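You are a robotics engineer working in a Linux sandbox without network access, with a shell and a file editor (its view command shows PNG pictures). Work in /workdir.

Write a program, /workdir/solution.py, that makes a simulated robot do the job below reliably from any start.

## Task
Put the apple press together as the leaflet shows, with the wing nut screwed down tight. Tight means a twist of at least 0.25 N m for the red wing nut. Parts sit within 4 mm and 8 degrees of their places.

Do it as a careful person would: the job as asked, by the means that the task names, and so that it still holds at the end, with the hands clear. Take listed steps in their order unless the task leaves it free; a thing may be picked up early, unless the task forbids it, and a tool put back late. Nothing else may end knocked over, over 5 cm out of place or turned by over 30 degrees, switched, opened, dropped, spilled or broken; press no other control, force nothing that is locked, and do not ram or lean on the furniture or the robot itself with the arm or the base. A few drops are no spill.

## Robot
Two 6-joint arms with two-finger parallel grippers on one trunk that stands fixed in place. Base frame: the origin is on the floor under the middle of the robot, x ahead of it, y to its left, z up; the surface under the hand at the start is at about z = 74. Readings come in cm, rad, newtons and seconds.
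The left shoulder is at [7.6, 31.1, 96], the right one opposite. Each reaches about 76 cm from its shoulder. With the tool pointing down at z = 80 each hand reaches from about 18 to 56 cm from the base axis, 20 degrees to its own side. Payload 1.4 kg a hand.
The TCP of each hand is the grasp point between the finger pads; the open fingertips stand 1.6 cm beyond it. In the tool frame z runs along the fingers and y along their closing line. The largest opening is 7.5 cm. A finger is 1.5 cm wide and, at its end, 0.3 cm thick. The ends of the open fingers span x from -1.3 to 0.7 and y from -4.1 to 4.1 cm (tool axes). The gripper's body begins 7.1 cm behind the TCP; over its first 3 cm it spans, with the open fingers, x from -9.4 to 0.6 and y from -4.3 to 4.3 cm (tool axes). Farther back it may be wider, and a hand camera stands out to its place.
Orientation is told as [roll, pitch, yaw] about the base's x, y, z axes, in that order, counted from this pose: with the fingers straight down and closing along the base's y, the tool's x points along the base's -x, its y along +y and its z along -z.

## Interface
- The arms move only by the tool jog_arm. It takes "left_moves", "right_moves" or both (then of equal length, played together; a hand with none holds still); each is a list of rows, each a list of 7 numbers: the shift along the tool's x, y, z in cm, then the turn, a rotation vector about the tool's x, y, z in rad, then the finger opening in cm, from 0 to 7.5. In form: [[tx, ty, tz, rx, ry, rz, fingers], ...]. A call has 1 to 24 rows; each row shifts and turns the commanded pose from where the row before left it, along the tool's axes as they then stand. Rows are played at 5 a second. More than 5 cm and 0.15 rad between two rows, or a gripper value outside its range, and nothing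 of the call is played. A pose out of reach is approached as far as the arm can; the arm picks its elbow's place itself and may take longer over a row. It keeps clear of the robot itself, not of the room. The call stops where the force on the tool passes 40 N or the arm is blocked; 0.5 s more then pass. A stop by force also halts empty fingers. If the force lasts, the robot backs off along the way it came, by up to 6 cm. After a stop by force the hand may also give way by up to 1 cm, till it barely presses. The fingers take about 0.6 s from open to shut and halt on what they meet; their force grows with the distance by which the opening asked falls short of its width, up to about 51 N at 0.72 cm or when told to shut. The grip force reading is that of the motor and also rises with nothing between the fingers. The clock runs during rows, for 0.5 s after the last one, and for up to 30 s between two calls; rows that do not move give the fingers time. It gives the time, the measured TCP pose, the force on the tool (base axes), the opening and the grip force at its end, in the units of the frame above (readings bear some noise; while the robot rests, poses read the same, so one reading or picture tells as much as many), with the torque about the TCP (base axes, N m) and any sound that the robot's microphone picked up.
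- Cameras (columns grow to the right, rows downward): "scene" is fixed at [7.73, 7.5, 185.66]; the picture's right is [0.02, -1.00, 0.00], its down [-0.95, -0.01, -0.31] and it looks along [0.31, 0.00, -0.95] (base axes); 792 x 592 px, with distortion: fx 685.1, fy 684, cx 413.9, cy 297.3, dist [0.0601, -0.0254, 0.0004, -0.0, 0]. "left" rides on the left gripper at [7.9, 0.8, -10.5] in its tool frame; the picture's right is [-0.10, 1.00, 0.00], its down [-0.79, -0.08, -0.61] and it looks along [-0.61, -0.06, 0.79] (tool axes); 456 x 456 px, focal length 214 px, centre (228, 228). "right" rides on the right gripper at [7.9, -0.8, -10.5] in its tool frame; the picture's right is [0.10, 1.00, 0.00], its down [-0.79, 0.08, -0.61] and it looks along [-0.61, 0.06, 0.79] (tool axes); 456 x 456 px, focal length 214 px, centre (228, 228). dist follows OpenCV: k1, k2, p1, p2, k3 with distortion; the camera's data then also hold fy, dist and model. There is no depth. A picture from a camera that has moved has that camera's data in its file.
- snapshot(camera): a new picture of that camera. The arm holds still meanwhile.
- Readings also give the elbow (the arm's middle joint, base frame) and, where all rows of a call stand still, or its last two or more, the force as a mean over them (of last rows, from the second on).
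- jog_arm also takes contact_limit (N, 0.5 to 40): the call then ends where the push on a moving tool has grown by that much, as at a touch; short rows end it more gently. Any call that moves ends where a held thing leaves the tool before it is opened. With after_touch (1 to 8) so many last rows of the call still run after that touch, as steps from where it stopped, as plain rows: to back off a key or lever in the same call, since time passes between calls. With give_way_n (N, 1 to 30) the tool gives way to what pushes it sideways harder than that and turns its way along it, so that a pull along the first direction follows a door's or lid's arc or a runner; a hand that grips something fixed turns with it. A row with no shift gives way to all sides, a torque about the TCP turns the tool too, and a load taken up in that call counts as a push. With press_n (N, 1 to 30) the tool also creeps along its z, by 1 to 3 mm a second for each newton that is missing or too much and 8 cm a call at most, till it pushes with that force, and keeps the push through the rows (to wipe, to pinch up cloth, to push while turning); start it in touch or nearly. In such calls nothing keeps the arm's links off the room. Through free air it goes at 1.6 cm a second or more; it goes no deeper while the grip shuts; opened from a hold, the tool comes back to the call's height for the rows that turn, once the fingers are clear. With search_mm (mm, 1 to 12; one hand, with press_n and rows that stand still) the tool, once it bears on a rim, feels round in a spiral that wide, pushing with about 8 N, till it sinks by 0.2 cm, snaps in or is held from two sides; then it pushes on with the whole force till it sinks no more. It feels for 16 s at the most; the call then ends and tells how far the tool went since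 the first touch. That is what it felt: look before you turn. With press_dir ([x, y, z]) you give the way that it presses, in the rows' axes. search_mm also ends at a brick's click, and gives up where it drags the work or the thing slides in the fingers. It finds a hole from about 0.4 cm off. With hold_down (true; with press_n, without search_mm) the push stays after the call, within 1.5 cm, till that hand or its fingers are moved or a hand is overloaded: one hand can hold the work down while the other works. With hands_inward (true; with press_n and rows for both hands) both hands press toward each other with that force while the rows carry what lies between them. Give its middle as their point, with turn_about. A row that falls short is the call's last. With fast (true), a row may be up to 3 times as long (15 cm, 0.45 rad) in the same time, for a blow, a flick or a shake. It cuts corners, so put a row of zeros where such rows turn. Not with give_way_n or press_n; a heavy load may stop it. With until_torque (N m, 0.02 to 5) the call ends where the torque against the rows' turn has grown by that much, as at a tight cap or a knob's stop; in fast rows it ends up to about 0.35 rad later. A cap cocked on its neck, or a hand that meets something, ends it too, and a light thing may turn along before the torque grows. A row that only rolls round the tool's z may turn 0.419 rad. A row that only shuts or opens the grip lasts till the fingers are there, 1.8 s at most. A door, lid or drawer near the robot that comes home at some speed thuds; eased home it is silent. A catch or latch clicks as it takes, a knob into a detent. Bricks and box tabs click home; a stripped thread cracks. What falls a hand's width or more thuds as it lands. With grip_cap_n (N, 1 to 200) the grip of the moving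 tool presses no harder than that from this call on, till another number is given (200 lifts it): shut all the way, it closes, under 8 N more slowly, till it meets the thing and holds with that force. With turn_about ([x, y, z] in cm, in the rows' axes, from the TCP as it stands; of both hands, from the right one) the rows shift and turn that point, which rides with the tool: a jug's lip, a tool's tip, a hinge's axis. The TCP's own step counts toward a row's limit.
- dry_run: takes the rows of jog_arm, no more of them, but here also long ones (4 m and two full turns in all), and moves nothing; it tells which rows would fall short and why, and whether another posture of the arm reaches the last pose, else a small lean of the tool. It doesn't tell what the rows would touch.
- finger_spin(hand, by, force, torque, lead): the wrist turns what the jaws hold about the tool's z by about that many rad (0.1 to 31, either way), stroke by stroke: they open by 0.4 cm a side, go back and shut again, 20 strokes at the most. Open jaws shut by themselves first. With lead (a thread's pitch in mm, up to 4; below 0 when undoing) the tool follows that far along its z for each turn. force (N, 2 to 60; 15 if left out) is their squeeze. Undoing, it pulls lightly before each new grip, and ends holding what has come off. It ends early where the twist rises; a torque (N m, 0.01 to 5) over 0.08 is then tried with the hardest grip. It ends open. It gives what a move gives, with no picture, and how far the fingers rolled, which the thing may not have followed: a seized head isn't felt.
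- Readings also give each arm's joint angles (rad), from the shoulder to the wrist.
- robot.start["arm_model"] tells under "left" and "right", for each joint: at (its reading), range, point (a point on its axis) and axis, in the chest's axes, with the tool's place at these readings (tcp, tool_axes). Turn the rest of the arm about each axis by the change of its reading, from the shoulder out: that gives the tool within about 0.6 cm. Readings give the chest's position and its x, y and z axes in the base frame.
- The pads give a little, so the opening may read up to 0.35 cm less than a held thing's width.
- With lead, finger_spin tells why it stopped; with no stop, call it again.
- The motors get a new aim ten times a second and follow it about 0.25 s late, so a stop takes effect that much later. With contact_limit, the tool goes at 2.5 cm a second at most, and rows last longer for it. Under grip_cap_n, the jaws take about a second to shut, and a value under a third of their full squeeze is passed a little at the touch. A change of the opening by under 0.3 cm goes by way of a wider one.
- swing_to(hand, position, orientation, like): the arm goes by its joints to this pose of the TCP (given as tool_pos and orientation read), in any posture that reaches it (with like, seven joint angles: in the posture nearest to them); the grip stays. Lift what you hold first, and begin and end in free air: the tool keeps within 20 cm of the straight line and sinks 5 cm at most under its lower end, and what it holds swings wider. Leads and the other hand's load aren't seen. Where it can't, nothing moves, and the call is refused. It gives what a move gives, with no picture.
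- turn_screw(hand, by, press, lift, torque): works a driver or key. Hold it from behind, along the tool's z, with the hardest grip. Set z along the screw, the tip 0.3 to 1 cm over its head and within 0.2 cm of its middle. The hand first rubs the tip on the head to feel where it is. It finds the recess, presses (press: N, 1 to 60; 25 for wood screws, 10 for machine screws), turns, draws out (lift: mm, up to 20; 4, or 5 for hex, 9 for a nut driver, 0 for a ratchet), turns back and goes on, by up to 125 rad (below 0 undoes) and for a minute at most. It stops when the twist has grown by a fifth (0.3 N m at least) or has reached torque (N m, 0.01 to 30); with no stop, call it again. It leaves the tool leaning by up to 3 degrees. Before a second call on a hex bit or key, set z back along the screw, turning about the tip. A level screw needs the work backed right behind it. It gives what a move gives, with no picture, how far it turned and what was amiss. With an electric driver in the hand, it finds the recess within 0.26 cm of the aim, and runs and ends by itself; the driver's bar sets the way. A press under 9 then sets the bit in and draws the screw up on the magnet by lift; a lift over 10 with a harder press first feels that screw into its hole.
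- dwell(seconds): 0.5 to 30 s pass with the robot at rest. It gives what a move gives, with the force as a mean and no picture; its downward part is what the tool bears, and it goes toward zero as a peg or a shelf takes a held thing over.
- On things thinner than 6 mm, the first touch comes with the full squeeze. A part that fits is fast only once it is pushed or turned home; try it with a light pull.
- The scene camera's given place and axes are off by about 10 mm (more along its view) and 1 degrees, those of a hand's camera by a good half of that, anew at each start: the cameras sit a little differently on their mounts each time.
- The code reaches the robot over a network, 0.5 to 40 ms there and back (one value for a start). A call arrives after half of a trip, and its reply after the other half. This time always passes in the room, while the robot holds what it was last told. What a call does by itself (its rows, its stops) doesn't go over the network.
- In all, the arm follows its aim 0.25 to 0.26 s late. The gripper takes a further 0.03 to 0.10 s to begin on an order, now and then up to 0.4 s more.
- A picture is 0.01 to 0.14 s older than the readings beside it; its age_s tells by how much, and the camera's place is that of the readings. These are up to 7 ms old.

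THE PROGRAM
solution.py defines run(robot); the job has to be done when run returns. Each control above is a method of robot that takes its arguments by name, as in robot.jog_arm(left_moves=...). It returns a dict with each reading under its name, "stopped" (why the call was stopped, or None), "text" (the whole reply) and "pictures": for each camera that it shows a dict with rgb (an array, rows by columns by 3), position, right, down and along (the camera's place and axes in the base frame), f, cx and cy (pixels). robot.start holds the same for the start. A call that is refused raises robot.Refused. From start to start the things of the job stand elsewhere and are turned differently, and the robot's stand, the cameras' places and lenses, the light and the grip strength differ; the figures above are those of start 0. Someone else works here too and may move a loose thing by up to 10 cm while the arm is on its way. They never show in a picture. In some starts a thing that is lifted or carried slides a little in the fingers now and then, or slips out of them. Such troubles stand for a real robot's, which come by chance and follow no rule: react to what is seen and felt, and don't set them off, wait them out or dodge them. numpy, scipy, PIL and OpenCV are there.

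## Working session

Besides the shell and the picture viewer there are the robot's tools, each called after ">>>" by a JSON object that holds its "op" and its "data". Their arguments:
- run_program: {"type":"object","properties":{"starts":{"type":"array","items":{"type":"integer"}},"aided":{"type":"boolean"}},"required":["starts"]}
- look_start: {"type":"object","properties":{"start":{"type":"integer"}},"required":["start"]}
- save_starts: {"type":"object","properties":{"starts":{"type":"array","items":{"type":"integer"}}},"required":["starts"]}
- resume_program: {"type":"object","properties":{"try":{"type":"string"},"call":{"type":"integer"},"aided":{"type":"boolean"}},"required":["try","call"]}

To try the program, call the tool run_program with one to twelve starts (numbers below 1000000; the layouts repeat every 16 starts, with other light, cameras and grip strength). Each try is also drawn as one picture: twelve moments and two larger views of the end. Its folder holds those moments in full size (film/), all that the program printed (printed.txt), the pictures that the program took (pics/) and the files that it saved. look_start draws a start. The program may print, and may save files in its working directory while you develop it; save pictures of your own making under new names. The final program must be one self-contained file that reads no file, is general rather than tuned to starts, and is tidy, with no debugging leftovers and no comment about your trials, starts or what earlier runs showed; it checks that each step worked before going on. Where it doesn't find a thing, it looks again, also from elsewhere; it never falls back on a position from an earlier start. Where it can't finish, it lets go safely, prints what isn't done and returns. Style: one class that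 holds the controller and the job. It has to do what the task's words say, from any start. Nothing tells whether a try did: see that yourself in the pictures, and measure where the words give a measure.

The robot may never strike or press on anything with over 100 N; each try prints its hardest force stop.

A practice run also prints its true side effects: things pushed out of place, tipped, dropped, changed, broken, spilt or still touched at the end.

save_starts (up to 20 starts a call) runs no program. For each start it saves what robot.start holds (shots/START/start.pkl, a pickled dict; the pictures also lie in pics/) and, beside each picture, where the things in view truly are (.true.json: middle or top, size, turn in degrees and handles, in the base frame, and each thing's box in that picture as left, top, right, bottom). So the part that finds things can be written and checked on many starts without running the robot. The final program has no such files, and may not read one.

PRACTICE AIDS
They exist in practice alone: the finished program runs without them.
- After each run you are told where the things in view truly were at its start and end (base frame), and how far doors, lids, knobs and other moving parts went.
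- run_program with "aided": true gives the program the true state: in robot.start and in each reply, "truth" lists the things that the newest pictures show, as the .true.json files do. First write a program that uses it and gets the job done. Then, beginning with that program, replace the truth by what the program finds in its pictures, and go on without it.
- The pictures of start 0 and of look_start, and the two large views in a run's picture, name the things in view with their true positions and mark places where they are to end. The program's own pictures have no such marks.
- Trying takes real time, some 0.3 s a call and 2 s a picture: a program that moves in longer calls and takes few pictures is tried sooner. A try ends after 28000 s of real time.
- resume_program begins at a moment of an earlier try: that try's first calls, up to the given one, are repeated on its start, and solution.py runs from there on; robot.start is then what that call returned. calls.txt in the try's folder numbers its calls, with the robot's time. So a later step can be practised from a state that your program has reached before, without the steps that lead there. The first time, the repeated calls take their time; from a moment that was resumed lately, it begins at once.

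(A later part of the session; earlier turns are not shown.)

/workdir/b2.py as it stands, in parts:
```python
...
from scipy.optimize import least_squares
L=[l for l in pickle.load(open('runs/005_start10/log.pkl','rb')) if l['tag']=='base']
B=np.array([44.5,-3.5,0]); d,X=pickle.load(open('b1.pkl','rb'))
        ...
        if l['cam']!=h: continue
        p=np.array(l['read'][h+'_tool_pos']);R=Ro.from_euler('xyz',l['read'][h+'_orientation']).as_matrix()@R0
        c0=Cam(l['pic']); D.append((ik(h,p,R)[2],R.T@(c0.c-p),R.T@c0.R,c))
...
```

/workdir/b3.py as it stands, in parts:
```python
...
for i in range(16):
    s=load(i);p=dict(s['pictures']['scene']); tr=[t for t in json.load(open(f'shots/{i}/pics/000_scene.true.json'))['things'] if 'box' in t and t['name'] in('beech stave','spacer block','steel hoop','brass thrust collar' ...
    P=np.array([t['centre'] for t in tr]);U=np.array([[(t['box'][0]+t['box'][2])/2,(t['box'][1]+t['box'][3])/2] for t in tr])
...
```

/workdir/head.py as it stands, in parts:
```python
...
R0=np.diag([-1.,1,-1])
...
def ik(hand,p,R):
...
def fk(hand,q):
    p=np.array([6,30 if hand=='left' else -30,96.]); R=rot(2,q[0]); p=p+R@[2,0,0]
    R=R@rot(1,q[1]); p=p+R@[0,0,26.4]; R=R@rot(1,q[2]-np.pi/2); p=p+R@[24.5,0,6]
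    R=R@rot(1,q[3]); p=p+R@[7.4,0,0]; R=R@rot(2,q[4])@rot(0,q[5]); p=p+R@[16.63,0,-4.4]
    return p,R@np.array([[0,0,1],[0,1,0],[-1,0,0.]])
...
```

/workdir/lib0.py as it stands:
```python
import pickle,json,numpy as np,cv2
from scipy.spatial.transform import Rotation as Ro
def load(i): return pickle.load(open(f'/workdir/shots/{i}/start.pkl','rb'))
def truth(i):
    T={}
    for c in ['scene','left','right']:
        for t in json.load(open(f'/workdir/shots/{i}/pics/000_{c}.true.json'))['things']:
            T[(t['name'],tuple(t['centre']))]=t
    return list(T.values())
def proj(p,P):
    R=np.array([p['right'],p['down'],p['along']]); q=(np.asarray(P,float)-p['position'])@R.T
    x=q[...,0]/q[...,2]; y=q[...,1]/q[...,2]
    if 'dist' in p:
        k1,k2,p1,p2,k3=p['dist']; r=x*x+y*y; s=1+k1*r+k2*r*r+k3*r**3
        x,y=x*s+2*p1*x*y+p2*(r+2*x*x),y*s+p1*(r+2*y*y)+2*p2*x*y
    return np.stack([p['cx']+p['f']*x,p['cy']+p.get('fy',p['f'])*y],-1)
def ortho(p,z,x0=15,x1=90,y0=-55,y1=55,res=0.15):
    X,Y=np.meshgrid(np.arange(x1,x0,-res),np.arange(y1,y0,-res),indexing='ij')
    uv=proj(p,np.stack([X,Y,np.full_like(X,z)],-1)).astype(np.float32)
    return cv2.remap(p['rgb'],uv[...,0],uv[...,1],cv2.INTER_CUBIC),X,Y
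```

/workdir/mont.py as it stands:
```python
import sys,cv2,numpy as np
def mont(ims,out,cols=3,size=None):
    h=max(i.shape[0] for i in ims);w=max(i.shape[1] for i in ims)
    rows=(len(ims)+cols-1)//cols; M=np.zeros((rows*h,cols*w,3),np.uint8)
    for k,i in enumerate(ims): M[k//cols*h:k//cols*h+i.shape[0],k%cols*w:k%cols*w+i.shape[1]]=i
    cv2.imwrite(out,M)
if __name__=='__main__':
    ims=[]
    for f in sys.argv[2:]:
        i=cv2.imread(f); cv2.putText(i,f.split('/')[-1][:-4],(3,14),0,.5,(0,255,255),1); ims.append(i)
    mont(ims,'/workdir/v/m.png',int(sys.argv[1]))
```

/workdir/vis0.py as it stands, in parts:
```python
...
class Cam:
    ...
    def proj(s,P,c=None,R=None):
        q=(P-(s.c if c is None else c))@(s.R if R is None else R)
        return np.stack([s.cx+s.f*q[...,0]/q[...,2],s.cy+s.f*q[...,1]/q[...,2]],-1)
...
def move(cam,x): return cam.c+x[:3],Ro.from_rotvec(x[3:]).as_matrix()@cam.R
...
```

View /workdir/v/m.png

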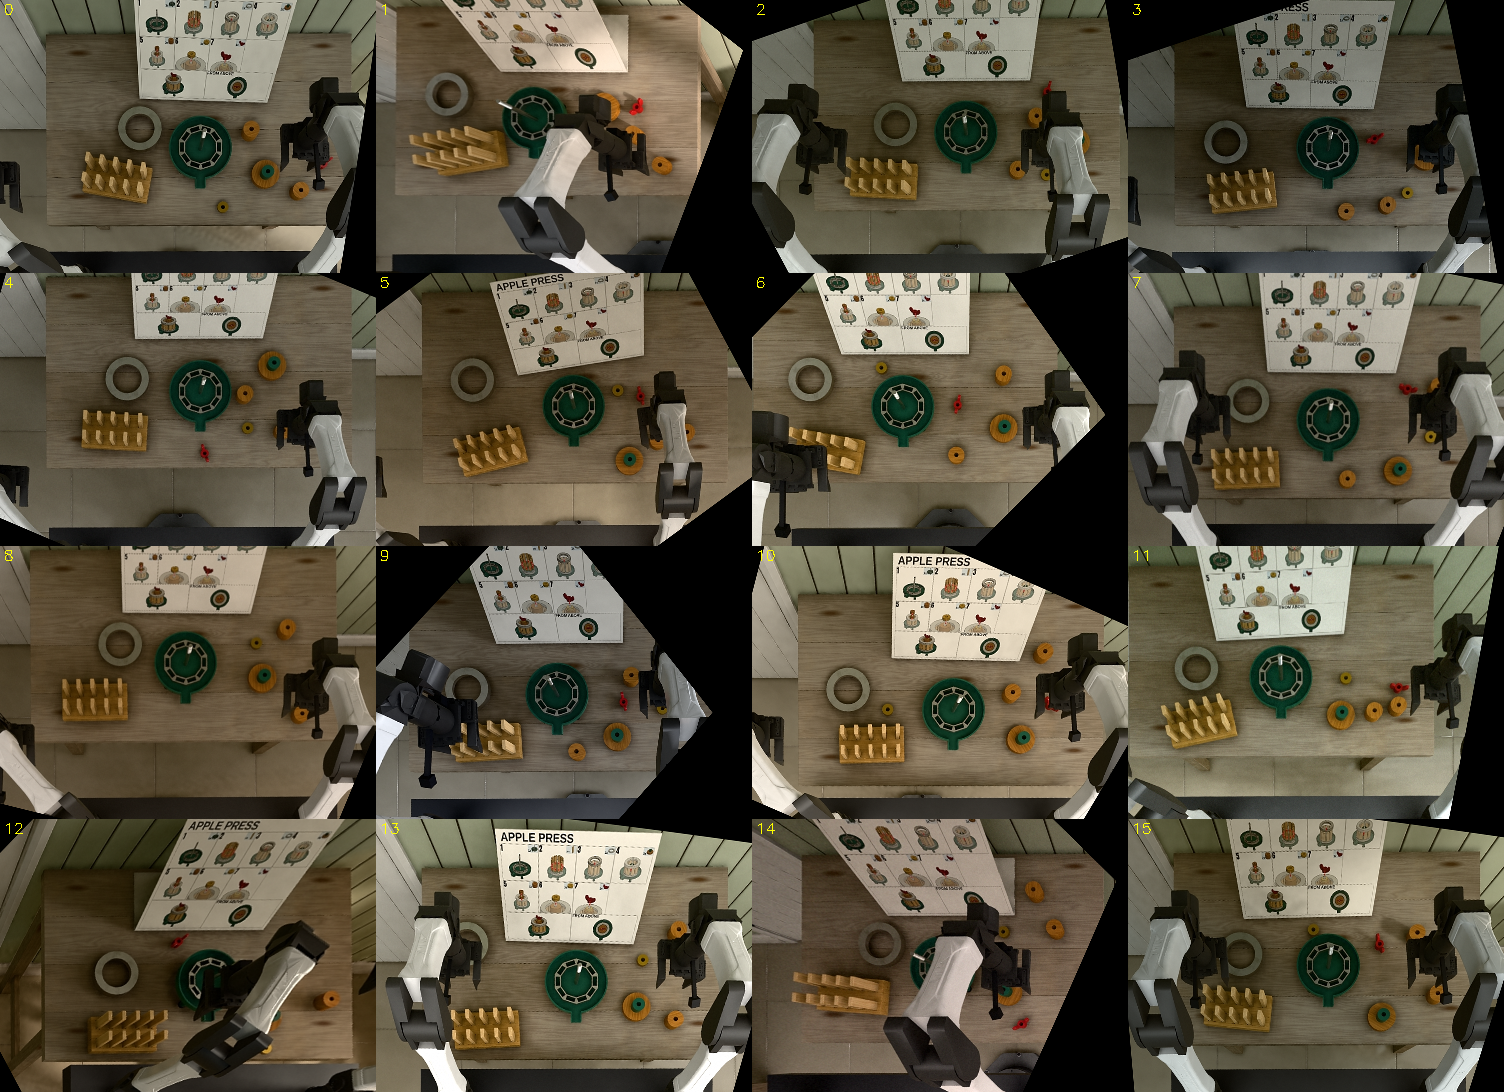

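```bash
cd /workdir
cat > f1.py <<'E'
from vis0 import *
acc=[];ims=[]
for i in range(16):
    s=load(i)
    for h in('left','right'):
        c=Cam(s['pictures'][h]);p=np.array(s[h+'_tool_pos']);R=Ro.from_euler('xyz',s[h+'_orientation']).as_matrix()@R0
        acc.append((h,R.T@(c.c-p),R.T@c.R,c.rgb))
for h in('left','right'):
    A=[a for a in acc if a[0]==h]; print(h,np.mean([a[1] for a in A],0),np.std([a[1] for a in A],0));print(np.mean([a[2] for a in A],0))
L=[l for l in pickle.load(open('runs/005_start10/log.pkl','rb')) if l['tag']=='base']
for h,dt,dr in(('right',[-0.192,0.652,-0.363],[-0.353,0.354,-0.252]),('left',[-0.555,-0.233,0.189],[-0.526,0.657,0.189])):
    A=[a for a in acc if a[0]==h]; c=Cam(L[0]['pic']); c.c=np.mean([a[1] for a in A],0)+dt; c.R=Ro.from_rotvec(np.radians(dr)).as_matrix()@np.mean([a[2] for a in A],0)
    med=np.median([l['pic']['rgb'] for l in L if l['cam']==h],0); med=(255*(med/255)**.6).astype(np.uint8)
    for kind in('L','R','F'):
        if kind=='F': a,b=np.meshgrid(np.arange(-8.5,8.5,.034),np.arange(-9,3,.034)); Q=np.stack([0*a+.7,a,b],-1);ax=range(-8,9);a0,st=-8.5,.034
        else: a,b=np.meshgrid(np.arange(-9,3,.034),np.arange(-9,3,.034)); Q=np.stack([a,0*a+(3.75 if kind=='R' else -3.75),b],-1);ax=range(-8,3);a0=-9
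        uv=c.proj(Q).astype(np.float32);o=cv2.remap(med,uv[...,0],uv[...,1],cv2.INTER_CUBIC)[...,::-1].copy()
        for x in ax:
            cv2.putText(o,str(x),(int((x-a0)/.034)-5,10),0,.35,(0,255,255))
            for z in range(-8,3): cv2.circle(o,(int((x-a0)/.034),int((z+9)/.034)),1,(0,0,255) if x or z else (0,255,0),-1);cv2.putText(o,str(z),(0,int((z+9)/.034)+3),0,.35,(0,255,255))
        ims.append(o)
mont(ims,'v/m.png',3)
E
python3 f1.py
```

```text
left [  7.935   0.778 -10.508] [0.063 0.061 0.02 ]
[[-0.097 -0.787 -0.61 ]
 [ 0.995 -0.077 -0.06 ]
 [ 0.    -0.613  0.79 ]]
right [  7.904  -0.775 -10.487] [0.064 0.065 0.045]
[[ 0.098 -0.787 -0.609]
 [ 0.995  0.078  0.06 ]
 [ 0.    -0.612  0.791]]
```

View /workdir/v/m.png

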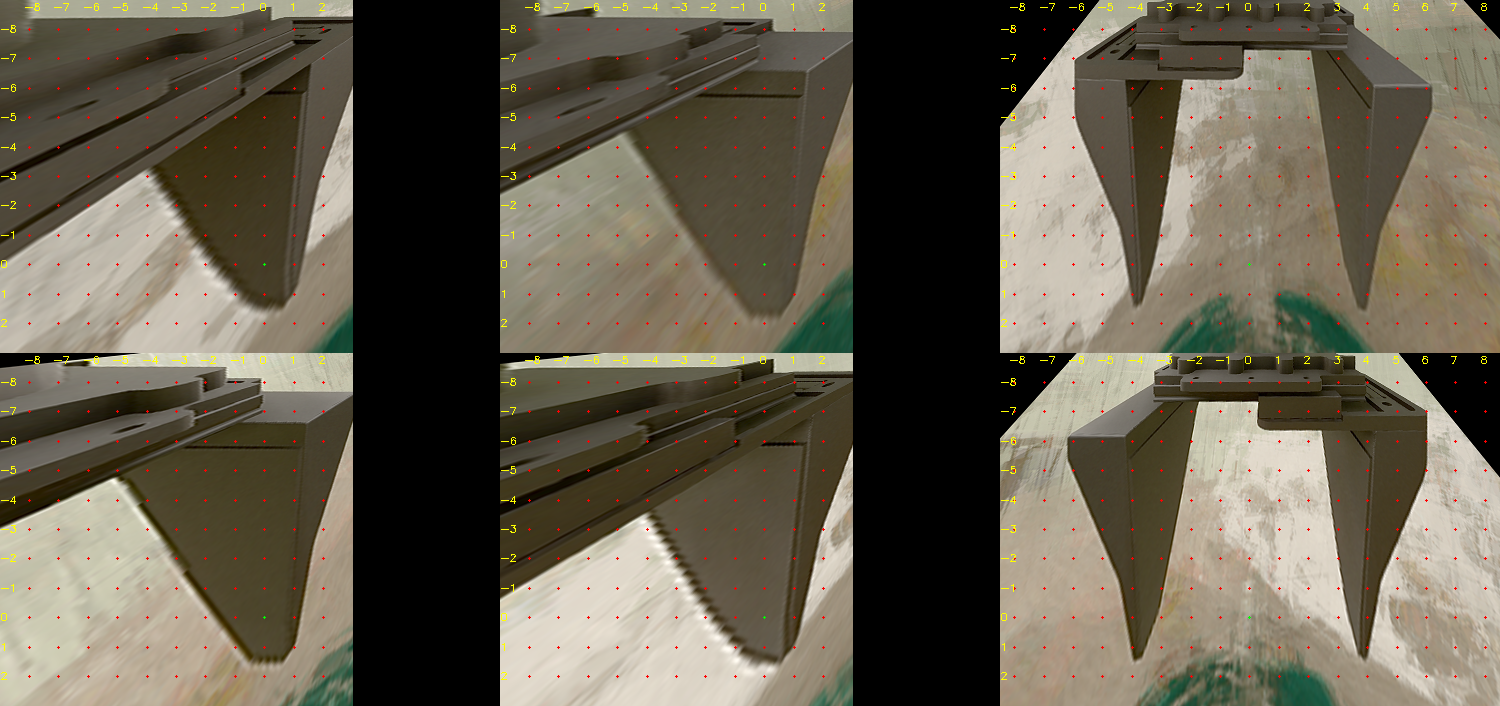

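```bash
cd /workdir
cat > b4.py <<'E'
from vis0 import *
from scipy.optimize import least_squares
L=[l for l in pickle.load(open('runs/005_start10/log.pkl','rb')) if l['tag']=='base']
B=np.array([44.5,-3.5,0]); d,X=pickle.load(open('b1.pkl','rb'))
cams=[]
for l,x in zip(L,X):
    c=Cam(l['pic']); c.c,c.R=move(c,x); c.c=c.c+[0,0,.6];cams.append(c)
for h,sg in(('right',-1),('left',1)):
  t=np.array([7.92,.78*sg,-10.5]);Q=np.array([[-.0975*sg,-.787,-.6095],[.995,-.0775*sg,-.06*sg],[0,-.6125,.7905]]);U,_,V=np.linalg.svd(Q);Q=U@V
  for src in('tool','cam','joint','cmd'):
    D=[]
    for l,c in zip(L,cams):
        if l['cam']!=h: continue
        p=np.array(l['read'][h+'_tool_pos']);R=Ro.from_euler('xyz',l['read'][h+'_orientation']).as_matrix()@R0
        c0=Cam(l['pic']); q=ik(h,p,R)[2]
        if src=='cam': R=c0.R@Q.T; q=ik(h,c0.c-R@t,R)[2]
        if src=='cmd': q=ik(h,*l['cmd'][h])[2]
        if src=='joint':
            j=np.array(l['read'][h+'_joint angles']); q2=np.array([-sg*j[0],j[1],j[3],j[4],sg*(j[5]-np.pi/2),-sg*j[6]])
            if not D: print(q,q2)
            q=q2
        D.append((q,c))
    def f(v):
        o=[]
        for q,c in D:
            p,R=fk(h,q+v[:6]); cc=p+R@(t+v[6:9]); Rc=R@Ro.from_rotvec(v[9:12]).as_matrix()@Q
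            tgt=B+[0,0,79.6]+[0,0,v[12]]
            o.append(np.r_[(Rc.T@(tgt-cc)-c.R.T@(B+[0,0,79.6]-c.c))/.1,Ro.from_matrix(Rc@c.R.T).as_rotvec()/.003])
        return np.r_[np.ravel(o),v/np.r_[[.03]*6,[.4]*3,[.01]*3,.1]]
    r=least_squares(f,np.zeros(13));e=r.fun[:-13].reshape(-1,6)*np.r_[[1]*3,[.17]*3];print(h,src,np.degrees(r.x[:6]).round(1),r.x[6:9].round(2),np.degrees(r.x[9:12]).round(1),e.std(0))
E
python3 b4.py; head -c 2500 runs/005_start10/printed.txt
```

```text
right tool [ 0.6 -0.1  0.1  0.  -1.4  0.4] [-0.22  0.66 -0.42] [-0.3  0.4 -0.2] [0.712 0.624 0.391 0.05  0.074 0.131]
right cam [ 0.5 -0.1  0.3 -0.1 -1.3  0.2] [-0.23  0.64 -0.51] [-0.4  0.4 -0.3] [0.712 0.548 0.342 0.052 0.064 0.119]
[0.521 0.473 1.292 1.099 0.089 0.101] [0.52  0.473 1.292 1.098 0.089 0.101]
right joint [ 0.6 -0.   0.2 -0.2 -1.4  0.4] [-0.19  0.66 -0.52] [-0.3  0.4 -0.2] [0.667 0.701 0.423 0.056 0.067 0.135]
right cmd [ 0.7 -0.3  1.5 -1.4 -1.8  0.5] [-0.28  0.65 -0.96] [-0.8  0.5 -0.2] [1.775 1.717 0.92  0.215 0.286 0.347]
left tool [ 0.2  0.5 -0.1  0.6  0.4  0.8] [-0.63 -0.28  0.08] [-0.6  0.7  0.2] [0.695 0.487 0.48  0.076 0.05  0.099]
left cam [ 0.3  0.7 -0.1  0.6  0.3  0.9] [-0.62 -0.25  0.03] [-0.5  0.7  0.2] [0.678 0.472 0.441 0.077 0.033 0.096]
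[-0.783  0.516  1.279  1.083  0.053 -0.409] [-0.784  0.515  1.281  1.082  0.054 -0.408]
left joint [0.1 0.5 0.2 0.4 0.4 0.8] [-0.66 -0.25 -0.03] [-0.5  0.7  0.2] [0.619 0.493 0.542 0.086 0.047 0.111]
left cmd [ 0.1  0.5  0.5 -0.   0.6  0.9] [-0.65 -0.23 -0.13] [-0.4  0.9  0.2] [1.587 2.181 1.119 0.331 0.206 0.26 ]
left t 1.5 pos [34.86 45.   99.93] err [-0.14 -0.   -0.07] qerr [-0.3 -2.6  5.   0.   4.4 -0.1] F [2.6, 1.9, 1.9] w 7.5 0.0 None
right t 2.9 pos [ 40.15 -30.2   99.73] err [ 0.15 -0.2  -0.27] qerr [-6.1  7.9  1.4 -6.3  2.1 -5.8] F [2.6, 0.3, -0.8] w 7.5 0.0 None
right t 5.4 pos [41.1  -7.64 96.45] err [ 0.1  -0.29  0.34] qerr [-5.1 -4.2 -7.4  9.7 -3.  -9.3] F [-3.5, -1.9, -1.2] w 7.5 0.1 None
right t 7.6 pos [41.37 -2.33 95.87] err [-0.17  0.19  0.08] qerr [ 3.4 -5.8  6.3 -5.9  3.2 11.1] F [-3.1, -3.8, -2.0] w 7.5 0.0 None
right t 10.0 pos [40.26 -5.68 95.35] err [-0.04  0.08 -0.13] qerr [ 0.4  0.4  4.7 -5.6  6.2 -8.2] F [3.0, 1.8, 0.5] w 7.5 0.0 None
right t 12.4 pos [42.41 -6.89 95.2 ] err [-0.15  0.08  0.08] qerr [ 4.9 -2.6  1.3  1.2 -6.6 13.2] F [-1.8, -0.7, -0.5] w 7.5 0.1 None
right t 14.4 pos [40.16 -7.7  96.26] err [-0.04  0.05  0.01] qerr [ 3.  -4.4  6.5 -5.5 -3.5 -0.1] F [-4.3, -1.9, -1.2] w 7.5 0.1 None
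right t 16.1 pos [38.34 -8.98 95.16] err [-0.13  0.01 -0.16] qerr [-1.7  4.5 -0.9  5.3  7.4  4.6] F [2.0, 1.4, 0.3] w 7.5 0.0 None
right t 17.6 pos [39.06 -2.82 95.51] err [-0.05  0.09  0.06] qerr [  0.1  -9.6  12.7 -13.    6.1  -1.1] F [-4.1, -2.8, -2.2] w 7.5 0.1 None
right t 19.2 pos [41.47 -5.42 95.66] err [-0.05 -0.06 -0.06] qerr [  1.8  -9.4  17.2 -12.7  -4.1  -6.8] F [-5.2, -3.3, -2.2] w 7.5 0.0 None
right t 22.0 pos [42.04 -7.37 94.95] err [-0.06 -0.18 -0.07] qerr [-2.1 -0.9  4.   1.8 -1.8  2.2] F [4.0, 1.5, 1.5] w 7.5 0.0 None
right t 23.7 pos [42.27 -6.   95.16] err [-0.01 -0.03  0.06] qerr [ 0.5 -0.8 -1.   2.3 -1.2 -5.9] F [5.3, 3.7, 2.3] w 7.5 0.1 None
right t 25.9 pos [45.94 -7.51 95.45] err [-0.17 -0.18 -0.1 ] qerr [-1.2 -3.5  8.7  1.  -1.8  5.7] F [3.7, 3.0, 2.2] w 7.5 0.1 None
right t 27.3 pos [44.06 -9.33 95.32] err [-0.05 -0.16 -0.04] qerr [-0.1 -2.5  4.9  0.6 -6.3 -2.5] F [3.4, 2.4, 1.5] w 7.5 0.0 None
right t 30.5 pos [39.16 -3.48 95.16] err [0.09 0.1  0.12] qerr [-0.6  0.7 -5.7 -0.4  3.9 -5. ] F [-0.2, -1.3, -0.1] w 7.5 0.1 None
right t 33.3 pos [43.27 -8.65 95.26] err [ 0.05 -0.07  0.11] qerr [-0.4  0.2 -4.3  3.6 -4.8  2.8] F [0.9, 0.4, 1.2] w 7.5 0.1 None
right t 36.3 pos [ 34.93 -40.1  102.11] err [-0.07 -0.1   0.11] qerr [-1.8  0.4 -5.1  6.3 -1.6 -8.5] F [2.4, -0.9, 2.3] w 7.5 0.0 None
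left t 40.5 pos [35.59 -0.68 95.03] err [-0.22  0.06 -0.05] qerr [-1.3 -5.1  9.7 -1.3 -3.1 -0.2] F [-3.1, 2.6, 0.2] w 7.5 0.1 None
left t 42.5 pos [38.4  -2.05 95.21] err [ 0.07 -0.14 -0.07] qerr [-0.7  6.6 -8.5  0.2 -2.1  3.9] F [-3.8, 4.2
```

```bash
cd /workdir; python3 - <<'E'
from vis0 import *
ims=[]
for i,z in((3,91.9),(7,91.9),(12,91.9),(1,91.9),(12,88),(1,88)):
    im,X,Y=ortho(load(i)['pictures']['scene'],z,x0=-20,x1=30,y0=-60,y1=60,res=.2);im=(255*(im/255)**.5).astype(np.uint8)[...,::-1].copy()
    for x in range(-20,30,5):
        cv2.putText(im,str(x),(0,int((30-x)/.2)),0,.4,(0,255,255))
        for y in range(-60,60,10): cv2.circle(im,(int((60-y)/.2),int((30-x)/.2)),1,(0,0,255),-1)
    ims.append(im)
mont(ims,'v/m.png',2)
E
```

```text
(no output)
```

View /workdir/v/m.png

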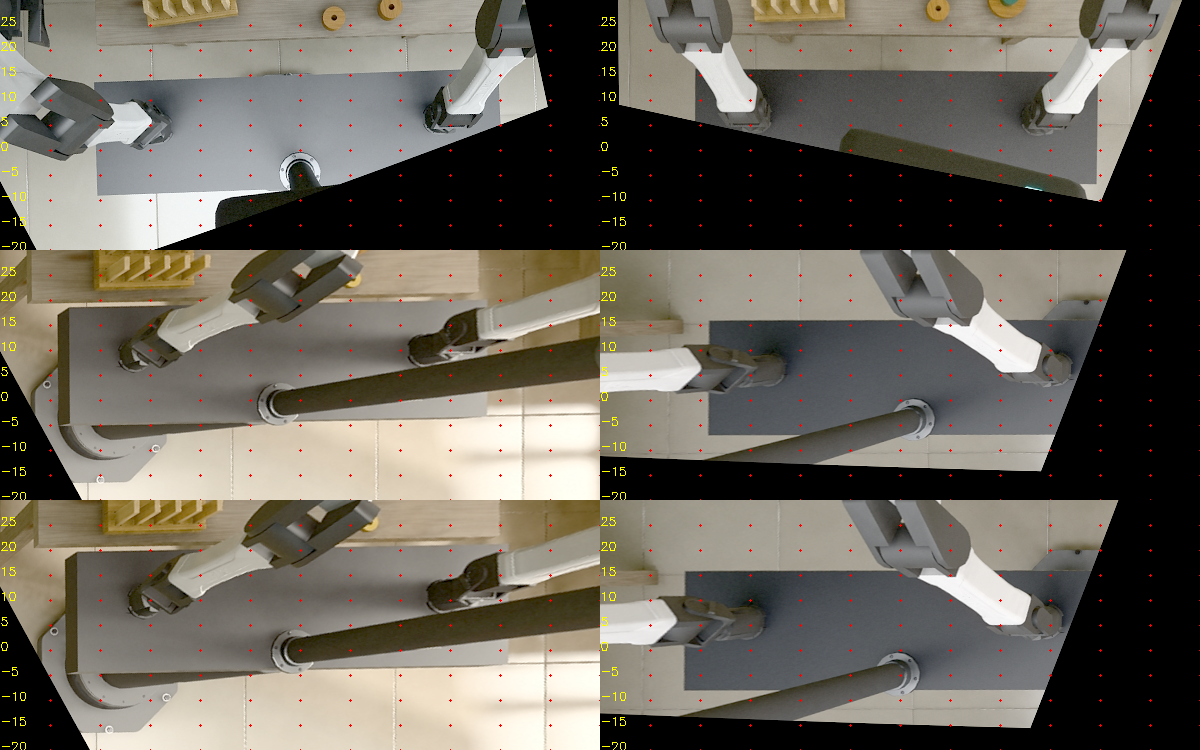

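```bash
cd /workdir; mkdir -p src; cat > src/a_geo.py <<'E'
"""Builds the apple press: ten staves, hoop, plate, two spacers, collar and wing nut.

Lengths are in cm and angles in rad, in the robot's base frame. Poses are 4 x 4 matrices.
"""
from itertools import product
from types import SimpleNamespace

import cv2
import numpy as np
from scipy.optimize import least_squares
from scipy.spatial.transform import Rotation

HANDS = ("left", "right")
SIDE = {"left": 1.0, "right": -1.0}
UP = np.array([0.0, 0.0, 1.0])
DEG = np.pi / 180

# The press. Heights hold for a table top at TABLE.
TABLE = 74.0
FLOOR, RING_TOP, RIM_TOP, SPINDLE_TOP = 77.8, 79.6, 79.4, 91.75
SOCKET_RADIUS, TRAY_RADIUS, SPINDLE_RADIUS = 5.8, 9.9, 0.5
STAVE = np.array([0.6, 1.4, 5.0])
RACK, RACK_FLOOR = np.array([10.5, 5.6, 1.4]), 75.0
STAVE_TOP = FLOOR + 2 * STAVE[2]

# The arm.
UPPER, FORE, FORE_BEND = 26.4, np.hypot(24.5, 6.0), np.arctan2(6.0, 24.5)
JOINT_LOW = np.array([-2.5, -1.536, 0.24, -1.536, -1.536, -2.059])
JOINT_HIGH = np.array([2.5, 2.059, 3.054, 1.536, 1.536, 2.059])
OPEN = 7.5


# ---------------------------------------------------------------- poses and kinematics

def turn(axis, angle):
    """Rotation matrix about one coordinate axis."""
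    c, s = np.cos(angle), np.sin(angle)
    i, j = (axis + 1) % 3, (axis + 2) % 3
    matrix = np.eye(3)
    matrix[i, i], matrix[i, j], matrix[j, i], matrix[j, j] = c, -s, s, c
    return matrix


def pose(position=(0, 0, 0), rotation=None):
    matrix = np.eye(4)
    matrix[:3, 3] = position
    if rotation is not None:
        matrix[:3, :3] = rotation
    return matrix


def upright(x, y, z, yaw=0.0):
    return pose((x, y, z), turn(2, yaw))


def inverse(frame):
    return pose(-frame[:3, :3].T @ frame[:3, 3], frame[:3, :3].T)


def carry(frame, points):
    return np.asarray(points, float) @ frame[:3, :3].T + frame[:3, 3]


def shifted(frame, shift):
    return pose(frame[:3, 3] + shift, frame[:3, :3])


def small(step):
    """Pose made of a shift and a rotation vector."""
    return pose(step[:3], cv2.Rodrigues(np.array(step[3:6], float))[0])


def steps(frame):
    """The shift and the rotation vector of a pose."""
    return np.r_[frame[:3, 3], Rotation.from_matrix(frame[:3, :3]).as_rotvec()]


def yaw_of(frame):
    return np.arctan2(frame[1, 0], frame[0, 0])


def lean_of(frame):
    return np.arccos(np.clip(frame[2, 2], -1, 1))


def wrap(angle, period=2 * np.pi):
    return (angle + period / 2) % period - period / 2


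def tool(position, heading, tilt):
    """Tool pose with a level closing line; the fingers tilt from straight down toward the heading."""
    return pose(position, turn(2, heading) @ turn(1, np.pi - tilt))


def chain(hand, q):
    """The tool's pose, and points along the arm, at joint angles q."""
    rotation = turn(2, q[0])
    shoulder = np.array([6.0, 30.0 * SIDE[hand], 96.0]) + 2.0 * rotation[:, 0]
    rotation = rotation @ turn(1, q[1])
    elbow = shoulder + UPPER * rotation[:, 2]
    rotation = rotation @ turn(1, q[2] - np.pi / 2)
    wrist = elbow + rotation @ [24.5, 0, 6.0]
    rotation = rotation @ turn(1, q[3])
    cross = wrist + 7.4 * rotation[:, 0]
    motor = cross + 6.0 * rotation[:, 2]
    rotation = rotation @ turn(2, q[4]) @ turn(0, q[5])
    frame = pose(cross + rotation @ [16.63, 0, -4.4], rotation @ turn(1, np.pi / 2))
    return frame, np.array([shoulder, elbow, wrist, motor])


def forward(hand, q):
    return chain(hand, q)[0]


def joints(hand, frame):
    """Joint angles for a tool pose, and how many cm of reach are left."""
    x, y, z = frame[:3, :3].T
    cross = frame[:3, 3] - 16.63 * z - 4.4 * x - [6.0, 30.0 * SIDE[hand], 96.0]
    swing = np.arctan2(cross[1], cross[0])
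    out = np.array([np.cos(swing), np.sin(swing), 0.0])
    yaw = np.arcsin(np.clip(out[0] * z[1] - out[1] * z[0], -1, 1))
    pitch = np.arctan2(-z[2], z @ out)
    axis = np.sin(pitch) * out + np.cos(pitch) * UP
    far, high = cross @ out - 2.0 - 7.4 * np.cos(pitch), cross[2] + 7.4 * np.sin(pitch)
    spare = UPPER + FORE - np.hypot(far, high)
    span = np.clip(np.hypot(far, high), 2.0, UPPER + FORE - 1e-6)
    lift = np.pi / 2 - np.arctan2(high, far) - np.arccos((UPPER**2 + span**2 - FORE**2) / (2 * UPPER * span))
    elbow = np.pi + FORE_BEND - np.arccos((UPPER**2 + FORE**2 - span**2) / (2 * UPPER * FORE))
    q = np.array([swing, lift, elbow, wrap(pitch - lift - elbow + np.pi / 2), yaw, np.arctan2(y @ axis, -x @ axis)])
    return q, spare


def ease(hand, frame):
    """Positive where a pose lies well inside the arm's range; 1 and more is comfortable."""
    q, spare = joints(hand, frame)
    limits = min((q - JOINT_LOW).min(), (JOINT_HIGH - q).min(), 1.35 - abs(q[4]))
    return min((spare - 0.5) / 2.0, (limits - 0.07) / 0.15)


# ---------------------------------------------------------------- solids and clearance

def box(frame, half):
    return SimpleNamespace(frame=frame, half=np.asarray(half, float), bore=None)


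def tube(frame, radius, low, high, bore=0.0):
    """A cylinder along the frame's z, with a bore."""
    return SimpleNamespace(frame=frame @ pose((0, 0, (low + high) / 2)),
                           half=np.array([radius, radius, (high - low) / 2]), bore=bore)


def distance(solid, points):
    """Signed distance of points from a solid."""
    local = (points - solid.frame[:3, 3]) @ solid.frame[:3, :3]
    if solid.bore is None:
        over = np.abs(local) - solid.half
    else:
        radius = np.hypot(local[:, 0], local[:, 1])
        side = np.maximum(radius - solid.half[0], solid.bore - radius if solid.bore else -np.inf)
        over = np.stack([side, np.abs(local[:, 2]) - solid.half[2]], 1)
    return np.sqrt((np.maximum(over, 0) ** 2).sum(1)) + np.minimum(over.max(1), 0)


def skin(solid, spacing=0.9):
    """Balls (x, y, z, radius) on the surface of a solid."""
    ticks = [np.linspace(-h, h, int(np.ceil(2 * h / spacing)) + 1) for h in solid.half]
    if solid.bore is None:
        points = np.array(list(product(*ticks)))
        points = points[(np.abs(points) > solid.half - 1e-6).any(1)]
    else:
        points = np.array([(r * np.cos(a), r * np.sin(a), z) for r in {solid.half[0], solid.bore} - {0}
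                           for a in np.linspace(0, 2 * np.pi, int(2 * np.pi * r / spacing) + 4) for z in ticks[2]])
    return np.c_[carry(solid.frame, points), np.zeros(len(points))]


def finger_section(z):
    """The back edge and the thickness of a finger at height z of the tool."""
    back = np.interp(z, [-6.3, -5.7, -5.0, -4.0, -2.2, 0.0, 1.6], [-9.5, -9.5, -7.0, -5.0, -3.2, -1.55, -0.45])
    return back, np.interp(z, [-5.0, -3.0, -1.2, 0.0, 1.6], [2.45, 1.6, 0.8, 0.6, 0.3])


def gripper_balls():
    """Balls on one shut finger and on the rest of the hand, in the tool frame."""
    finger = []
    for z in np.linspace(1.6, -6.3, 13):
        back, thick = finger_section(z)
        finger += [(x, y, z, 0.0) for x in np.linspace(back, 0.7, int((0.7 - back) / 0.9) + 2) for y in (0, thick)]
    body = skin(box(pose((-4.4, 0, -7.8)), (5.05, 4.3, 1.5)), 1.1)
    rest = [(-4.3, 0, z, 3.1) for z in (-11, -13.5, -16, -18.5)] + [(x, 0, -12.5, 0.9) for x in range(-1, 8)]
    return np.array(finger), np.vstack([body, rest, [(8.7, 0, -12.2, 2.3), (7.9, 0, -10.8, 1.3)]])


FINGER_BALLS, BODY_BALLS = gripper_balls()


def hand_balls(opening):
    finger = FINGER_BALLS + [0, opening / 2, 0, 0]
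    return np.vstack([finger, finger * [1, -1, 1, 1], BODY_BALLS])


def placed(frame, balls):
    return np.c_[carry(frame, balls[:, :3]), balls[:, 3]]


def gaps(balls, solids, enough=3.0):
    """The gap between the balls and each solid, told up to `enough`."""
    points, result = balls[:, :3], np.full(len(solids), float(enough))
    low, high = (points - balls[:, 3:]).min(0), (points + balls[:, 3:]).max(0)
    for k, solid in enumerate(solids):
        middle, extent = solid.frame[:3, 3], np.abs(solid.frame[:3, :3]) @ solid.half + enough
        if (middle - extent < high).all() and (middle + extent > low).all():
            result[k] = min(enough, (distance(solid, points) - balls[:, 3]).min())
    return result


def gap(balls, solids, enough=3.0):
    return gaps(balls, solids, enough).min(initial=enough)
E
cat > p1.py <<'E'
exec(open('src/a_geo.py').read())
import json,time
from lib0 import truth
bases=json.load(open('bases.json'))
def study(i):
    bx,by,_=bases[str(i)]; Bf=upright(bx,by,0)
    static=[box(pose((50,0,TABLE-5)),(40,80,5)),tube(Bf,9.9,74,79.6),tube(Bf,.5,74,SPINDLE_TOP),box(pose((3,0,86.3)),(12,41,3))]
    socks=[Bf@upright(0,0,0,np.pi/2+k*np.pi/5)@pose((5.8,0,FLOOR+5)) for k in range(10)]
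    sb=[box(s,STAVE) for s in socks]; opts=[]
    for k in range(10):
        O=[]
        for quarter in range(4):
            w=2*STAVE[1-quarter%2]
            balls=hand_balls(w+.8)
            for th in range(0,76,5):
                G=tool((0,0,5-.7),quarter*np.pi/2,th*DEG)
                T=socks[k]@G
                e=min(ease('left',shifted(T,UP*2.5)),ease('left',T))
                if e<0: continue
                for early in(0,.7):
                    b=placed(shifted(T,UP*early),balls); g=gap(b,static); gs=gaps(b,sb); gs[k]=3
                    if g>.1: O.append((quarter,th,early,e,g,gs))
        opts.append(O)
    def best(k,S):
        b=(1e3,None)
        for q,th,early,e,g,gs in opts[k]:
            c=min(g,gs[[j for j in range(10) if S>>j&1]].min(initial=3))
            if c<.1: continue
            cost=(q%2==0)*.5+((th-25)/25)**2+early+4*max(0,1-e)**2+8*max(0,.8-c)**2
            if cost<b[0]: b=(cost,(k,'WT'[q%2],th,early,round(float(e),1),round(float(c),2)))
        return b
    V={1023:(0,[])}
    for S in range(1022,-1,-1):
        V[S]=min(((lambda b:(b[0]+V[S|1<<k][0],[b[1]]+V[S|1<<k][1]))(best(k,S)) for k in range(10) if not S>>k&1),key=lambda a:a[0])
    print(i,round(V[0][0],1),V[0][1])
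for i in(4,2,8,1,0,10,6):
    study(i)
E
time python3 p1.py
```

```text
4 2020.5 [(2, 'W', 35, 0, 1.3, 3.0), (5, 'T', 65, 0, 1.1, 2.32), (4, 'T', 45, 0, 1.0, 0.53), (3, 'T', 45, 0.7, 1.3, 0.53), (8, 'T', 70, 0, 0.6, 3.0), (9, 'T', 50, 0, 1.5, 0.47), (0, 'T', 45, 0, 1.5, 0.53), None, (1, 'T', 65, 0.7, 0.4, 0.25), None]
2 2016.5 [(5, 'T', 65, 0, 0.7, 2.87), (4, 'T', 45, 0, 1.2, 0.53), (3, 'T', 40, 0, 1.1, 0.6), (8, 'T', 60, 0, 0.8, 2.73), None, (1, 'W', 35, 0, 1.8, 2.67), (2, 'T', 65, 0.7, 0.6, 0.25), (9, 'T', 45, 0, 1.5, 0.53), (0, 'T', 40, 0.7, 1.0, 0.6), None]
8 2011.3 [(2, 'W', 30, 0, 1.6, 3.0), (1, 'T', 50, 0.7, 1.0, 0.62), (5, 'T', 55, 0, 1.3, 2.59), (4, 'T', 40, 0, 1.3, 0.6), (8, 'T', 70, 0, 1.1, 2.1), (9, 'T', 45, 0, 1.4, 0.53), (0, 'T', 35, 0, 0.8, 0.53), None, (3, 'T', 35, 0, 0.6, 0.53), None]
1 1012.1 [(2, 'W', 25, 0, 1.7, 3.0), (5, 'T', 45, 0, 1.1, 2.35), (4, 'T', 35, 0, 1.5, 0.68), (3, 'T', 30, 0, 0.8, 0.65), (7, 'W', 45, 0.7, 0.4, 0.39), None, (8, 'T', 65, 0, 0.9, 0.37), (9, 'T', 40, 0, 1.2, 0.6), (0, 'T', 35, 0, 1.9, 0.68), (1, 'T', 35, 0, 1.0, 0.53)]
0 1003.3 [(1, 'T', 25, 0, 1.1, 2.0), (0, 'T', 25, 0, 1.8, 0.82), (2, 'T', 25, 0, 1.2, 0.82), (3, 'T', 25, 0, 1.7, 0.82), (5, 'T', 45, 0, 1.2, 2.0), (4, 'T', 30, 0, 1.5, 0.65), (7, 'W', 40, 0, 1.0, 0.54), (8, 'T', 40, 0, 0.8, 0.6), None, (9, 'T', 30, 0, 1.7, 0.65)]
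10 7.2 [(1, 'T', 25, 0, 2.1, 2.0), (0, 'T', 25, 0, 3.6, 0.82), (2, 'T', 25, 0, 2.9, 0.82), (3, 'T', 25, 0, 3.5, 0.82), (6, 'W', 35, 0, 1.9, 1.12), (5, 'T', 35, 0, 1.2, 0.68), (4, 'T', 30, 0, 3.1, 0.65), (7, 'T', 70, 0, 0.5, 0.35), (9, 'T', 25, 0, 2.6, 0.82), (8, 'T', 30, 0, 1.2, 0.65)]
6 4.8 [(1, 'T', 25, 0, 3.0, 2.0), (0, 'T', 25, 0, 2.8, 0.82), (2, 'T', 25, 0, 1.0, 0.82), (3, 'T', 25, 0, 3.1, 0.82), (4, 'T', 25, 0, 2.6, 0.82), (7, 'W', 35, 0, 1.5, 1.12), (6, 'T', 50, 0, 0.6, 0.47), (5, 'T', 30, 0, 1.6, 0.65), (8, 'T', 45, 0, 0.9, 0.53), (9, 'T', 30, 0, 2.0, 0.65)]
real	0m4.174s
user	0m4.227s
sys	0m0.091s
```

```bash
cd /workdir; cat > p1.py <<'E'
exec(open('src/a_geo.py').read())
import json,time
from lib0 import truth
bases=json.load(open('bases.json'))
def study(i):
    bx,by,_=bases[str(i)]; Bf=upright(bx,by,0)
    static=[box(pose((50,0,TABLE-5)),(40,80,5)),tube(Bf,9.9,74,79.6),tube(Bf,.5,74,SPINDLE_TOP),box(pose((3,0,86.3)),(12,41,3))]
    socks=[Bf@upright(0,0,0,np.pi/2+k*np.pi/5)@pose((5.8,0,FLOOR+5)) for k in range(10)]
    st=[upright(*t['centre'],t['yaw']*DEG) for t in truth(i) if t['name']=='beech stave']; rb=[box(s,STAVE) for s in st]
    sb=[box(s,STAVE) for s in socks]; opts=[[] for k in range(10)]
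    for hand in HANDS:
     for ty in (0,1):
      balls=hand_balls(2*STAVE[1-ty]+.8)
      for th in range(0,76,5):
        Gs=[tool((0,0,5-.7),(ty+2*s)*np.pi/2,th*DEG) for s in(0,1)]
        n=0
        for j,s in enumerate(st):
            n+=any(min(ease(hand,s@G),ease(hand,shifted(s@G,UP*2.5)))>0.2 and gap(placed(s@G,balls),static+rb[:j]+rb[j+1:])>.4 for G in Gs)
        if not n: continue
        for k in range(10):
          for G in Gs:
                T=socks[k]@G
                e=min(ease(hand,shifted(T,UP*2.5)),ease(hand,T))
                if e<0: continue
                for early in(0,.7):
                    b=placed(shifted(T,UP*early),balls); g=gap(b,static); gs=gaps(b,sb); gs[k]=3
                    if g>.1: opts[k].append((hand,ty,th,early,e,g,gs,n))
    def best(k,S):
        b=(1e3,None);idx=[j for j in range(10) if S>>j&1]
        for hand,q,th,early,e,g,gs,n in opts[k]:
            c=min(g,gs[idx].min(initial=3))
            if c<.1: continue
            cost=(q%2==0)*.5+((th-25)/25)**2+early+4*max(0,1-e)**2+8*max(0,.8-c)**2+(hand=='right')
            if cost<b[0]: b=(cost,'%d:%s%s%d%s e%.1f c%.2f%s'%(k,hand[0],'WT'[q%2],th,'^'*(early>0),e,c,' n%d'%n if hand=='right' else ''))
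        return b
    V={1023:(0,[])}
    for S in range(1022,-1,-1):
        V[S]=min(((lambda b:(b[0]+V[S|1<<k][0],[b[1]]+V[S|1<<k][1]))(best(k,S)) for k in range(10) if not S>>k&1),key=lambda a:a[0])
    print(i,round(V[0][0],1),' | '.join(map(str,V[0][1])))
for i in range(16):
    study(i)
E
time python3 p1.py
```

```text
0 5.5 1:lT25 e1.1 c2.00 | 0:lT25 e1.8 c0.82 | 2:lT25 e1.2 c0.82 | 3:lT25 e1.7 c0.82 | 7:rT40 e2.0 c2.28 n1 | 8:lT40 e0.8 c0.60 | 6:rT40 e5.3 c0.60 n1 | 5:lT45 e1.2 c0.53 | 4:lT30 e1.5 c0.65 | 9:lT30 e1.7 c0.65
1 17.0 2:lW25 e1.7 c3.00 | 7:lW45^ e0.4 c0.39 | 6:rT60 e2.9 c0.39 n1 | 5:lT45 e1.1 c0.53 | 4:lT35 e1.5 c0.68 | 3:lT30 e0.8 c0.65 | 8:lT65 e0.9 c0.37 | 9:lT40 e1.2 c0.60 | 0:lT35 e1.9 c0.68 | 1:lT35 e1.0 c0.53
2 11.8 4:lT45 e1.2 c2.35 | 5:rT25 e2.4 c0.82 n2 | 8:rW35 e0.9 c1.12 n5 | 7:rT45 e0.8 c0.53 n4 | 3:lT40 e1.1 c0.60 | 2:rT25 e2.6 c0.82 n2 | 9:lT45 e1.5 c0.53 | 0:lT40 e1.0 c0.60 | 1:rT30 e3.0 c0.65 n3 | 6:rT30 e1.7 c0.65 n3
3 4.0 1:lT25 e1.1 c2.00 | 0:lT25 e1.8 c0.82 | 2:lT25 e1.3 c0.82 | 3:lT25 e1.8 c0.82 | 5:lT45 e1.3 c2.00 | 8:lT40 e0.8 c2.28 | 7:rT35 e1.2 c0.68 n2 | 4:lT30 e1.5 c0.65 | 6:rT30 e3.1 c0.65 n1 | 9:lT30 e1.7 c0.65
4 25.6 5:rT50 e4.1 c2.48 n1 | 8:lT70 e0.6 c3.00 | 2:lW35 e1.3 c3.00 | 7:rT65 e0.6 c0.37 n3 | 6:rT50^ e2.7 c0.47 n1 | 4:lT45 e1.0 c0.53 | 9:lT50 e1.5 c0.47 | 0:lT45 e1.5 c0.53 | 1:rT50^ e3.9 c0.47 n1 | 3:lT45^ e1.3 c0.53
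5 10.2 2:lW25 e1.2 c3.00 | 5:rT30 e2.4 c2.10 n1 | 4:lT35 e0.8 c0.68 | 3:lT30 e0.7 c0.65 | 8:lT55 e0.9 c2.59 | 7:rT50 e1.0 c0.47 n5 | 6:rT30 e0.9 c0.65 n1 | 9:lT40 e1.7 c0.60 | 0:lT35 e1.7 c0.68 | 1:rT30 e1.7 c0.65 n1
6 4.8 1:lT25 e3.0 c2.00 | 0:lT25 e2.8 c0.82 | 2:lT25 e1.0 c0.82 | 3:lT25 e3.1 c0.82 | 4:lT25 e2.6 c0.82 | 7:lW35 e1.5 c1.12 | 6:lT50 e0.6 c0.47 | 5:lT30 e1.6 c0.65 | 8:lT45 e0.9 c0.53 | 9:lT30 e2.0 c0.65
7 4.1 1:lT25 e1.1 c2.00 | 0:lT25 e1.7 c0.82 | 2:lT25 e1.2 c0.82 | 3:lT25 e1.7 c0.82 | 5:lT45 e1.2 c2.00 | 4:lT30 e1.5 c0.65 | 8:lT40 e0.8 c2.28 | 7:rT35 e1.2 c0.68 n2 | 6:rT30 e3.1 c0.65 n2 | 9:lT30 e1.6 c0.65
8 24.2 2:lW30 e1.6 c3.00 | 7:rT70 e0.8 c3.00 n1 | 6:rT70 e5.2 c0.35 n1 | 1:lT50^ e1.0 c0.62 | 5:lT55 e1.3 c0.42 | 4:lT40 e1.3 c0.60 | 3:lT35 e0.6 c0.53 | 8:lT70 e1.1 c0.35 | 9:lT45 e1.4 c0.53 | 0:lT35 e0.8 c0.53
9 2.8 1:lT25 e2.5 c2.00 | 0:lT25 e3.1 c0.82 | 2:lT25 e2.1 c0.82 | 3:lT25 e3.1 c0.82 | 5:lT35 e1.4 c2.18 | 4:lT30 e3.1 c0.65 | 7:lW35 e1.4 c1.12 | 6:rT30 e2.1 c0.65 n1 | 8:lT35 e0.9 c0.68 | 9:lT30 e2.8 c0.65
10 2.4 1:lT25 e2.1 c2.00 | 0:lT25 e3.6 c0.82 | 2:lT25 e2.9 c0.82 | 3:lT25 e3.5 c0.82 | 6:lW35 e1.9 c1.12 | 5:lT35 e1.2 c0.68 | 4:lT30 e3.1 c0.65 | 7:rT25 e1.9 c0.82 n1 | 9:lT25 e2.6 c0.82 | 8:lT30 e1.2 c0.65
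11 4.6 1:lT25 e3.1 c2.00 | 0:lT25 e2.8 c0.82 | 2:lT25 e1.0 c0.82 | 3:lT25 e3.1 c0.82 | 4:lT25 e2.6 c0.82 | 7:lW35 e1.5 c1.12 | 6:lT50 e0.7 c0.47 | 5:lT30 e1.6 c0.65 | 8:lT45 e0.9 c0.53 | 9:lT30 e2.0 c0.65
12 3.0 1:lT25 e2.2 c2.00 | 0:lT25 e3.6 c0.82 | 2:lT25 e2.9 c0.82 | 3:lT25 e3.5 c0.82 | 7:lW30 e0.8 c1.66 | 9:lT25 e2.6 c0.82 | 8:lT30 e1.3 c0.65 | 5:lW35 e1.3 c1.12 | 4:lT30 e3.2 c0.65 | 6:rT30 e5.2 c0.65 n1
13 2.4 1:lT25 e2.1 c2.00 | 0:lT25 e3.6 c0.82 | 2:lT25 e2.9 c0.82 | 3:lT25 e3.5 c0.82 | 6:lW35 e1.9 c1.12 | 5:lT35 e1.2 c0.68 | 4:lT30 e3.1 c0.65 | 7:rT20 e1.1 c0.94 n1 | 9:lT25 e2.6 c0.82 | 8:lT30 e1.2 c0.65
14 8.5 2:lT25 e1.1 c2.00 | 3:lT25 e1.6 c0.82 | 7:lW40 e0.9 c0.54 | 6:rT60 e6.3 c0.39 n1 | 1:lT25 e1.0 c0.82 | 0:lT25 e1.6 c0.82 | 5:lT45 e1.1 c0.53 | 4:lT30 e1.4 c0.65 | 8:lT40 e0.7 c0.60 | 9:lT30 e1.6 c0.65
15 5.6 1:lT25 e1.1 c2.00 | 0:lT25 e1.7 c0.82 | 2:lT25 e1.2 c0.82 | 3:lT25 e1.7 c0.82 | 7:rT40 e1.9 c2.28 n1 | 6:rT40 e5.2 c0.60 n1 | 5:lT45 e1.2 c0.53 | 4:lT30 e1.5 c0.65 | 8:lT40 e0.8 c0.60 | 9:lT30 e1.6 c0.65
real	0m18.647s
user	0m18.756s
sys	0m0.048s
```

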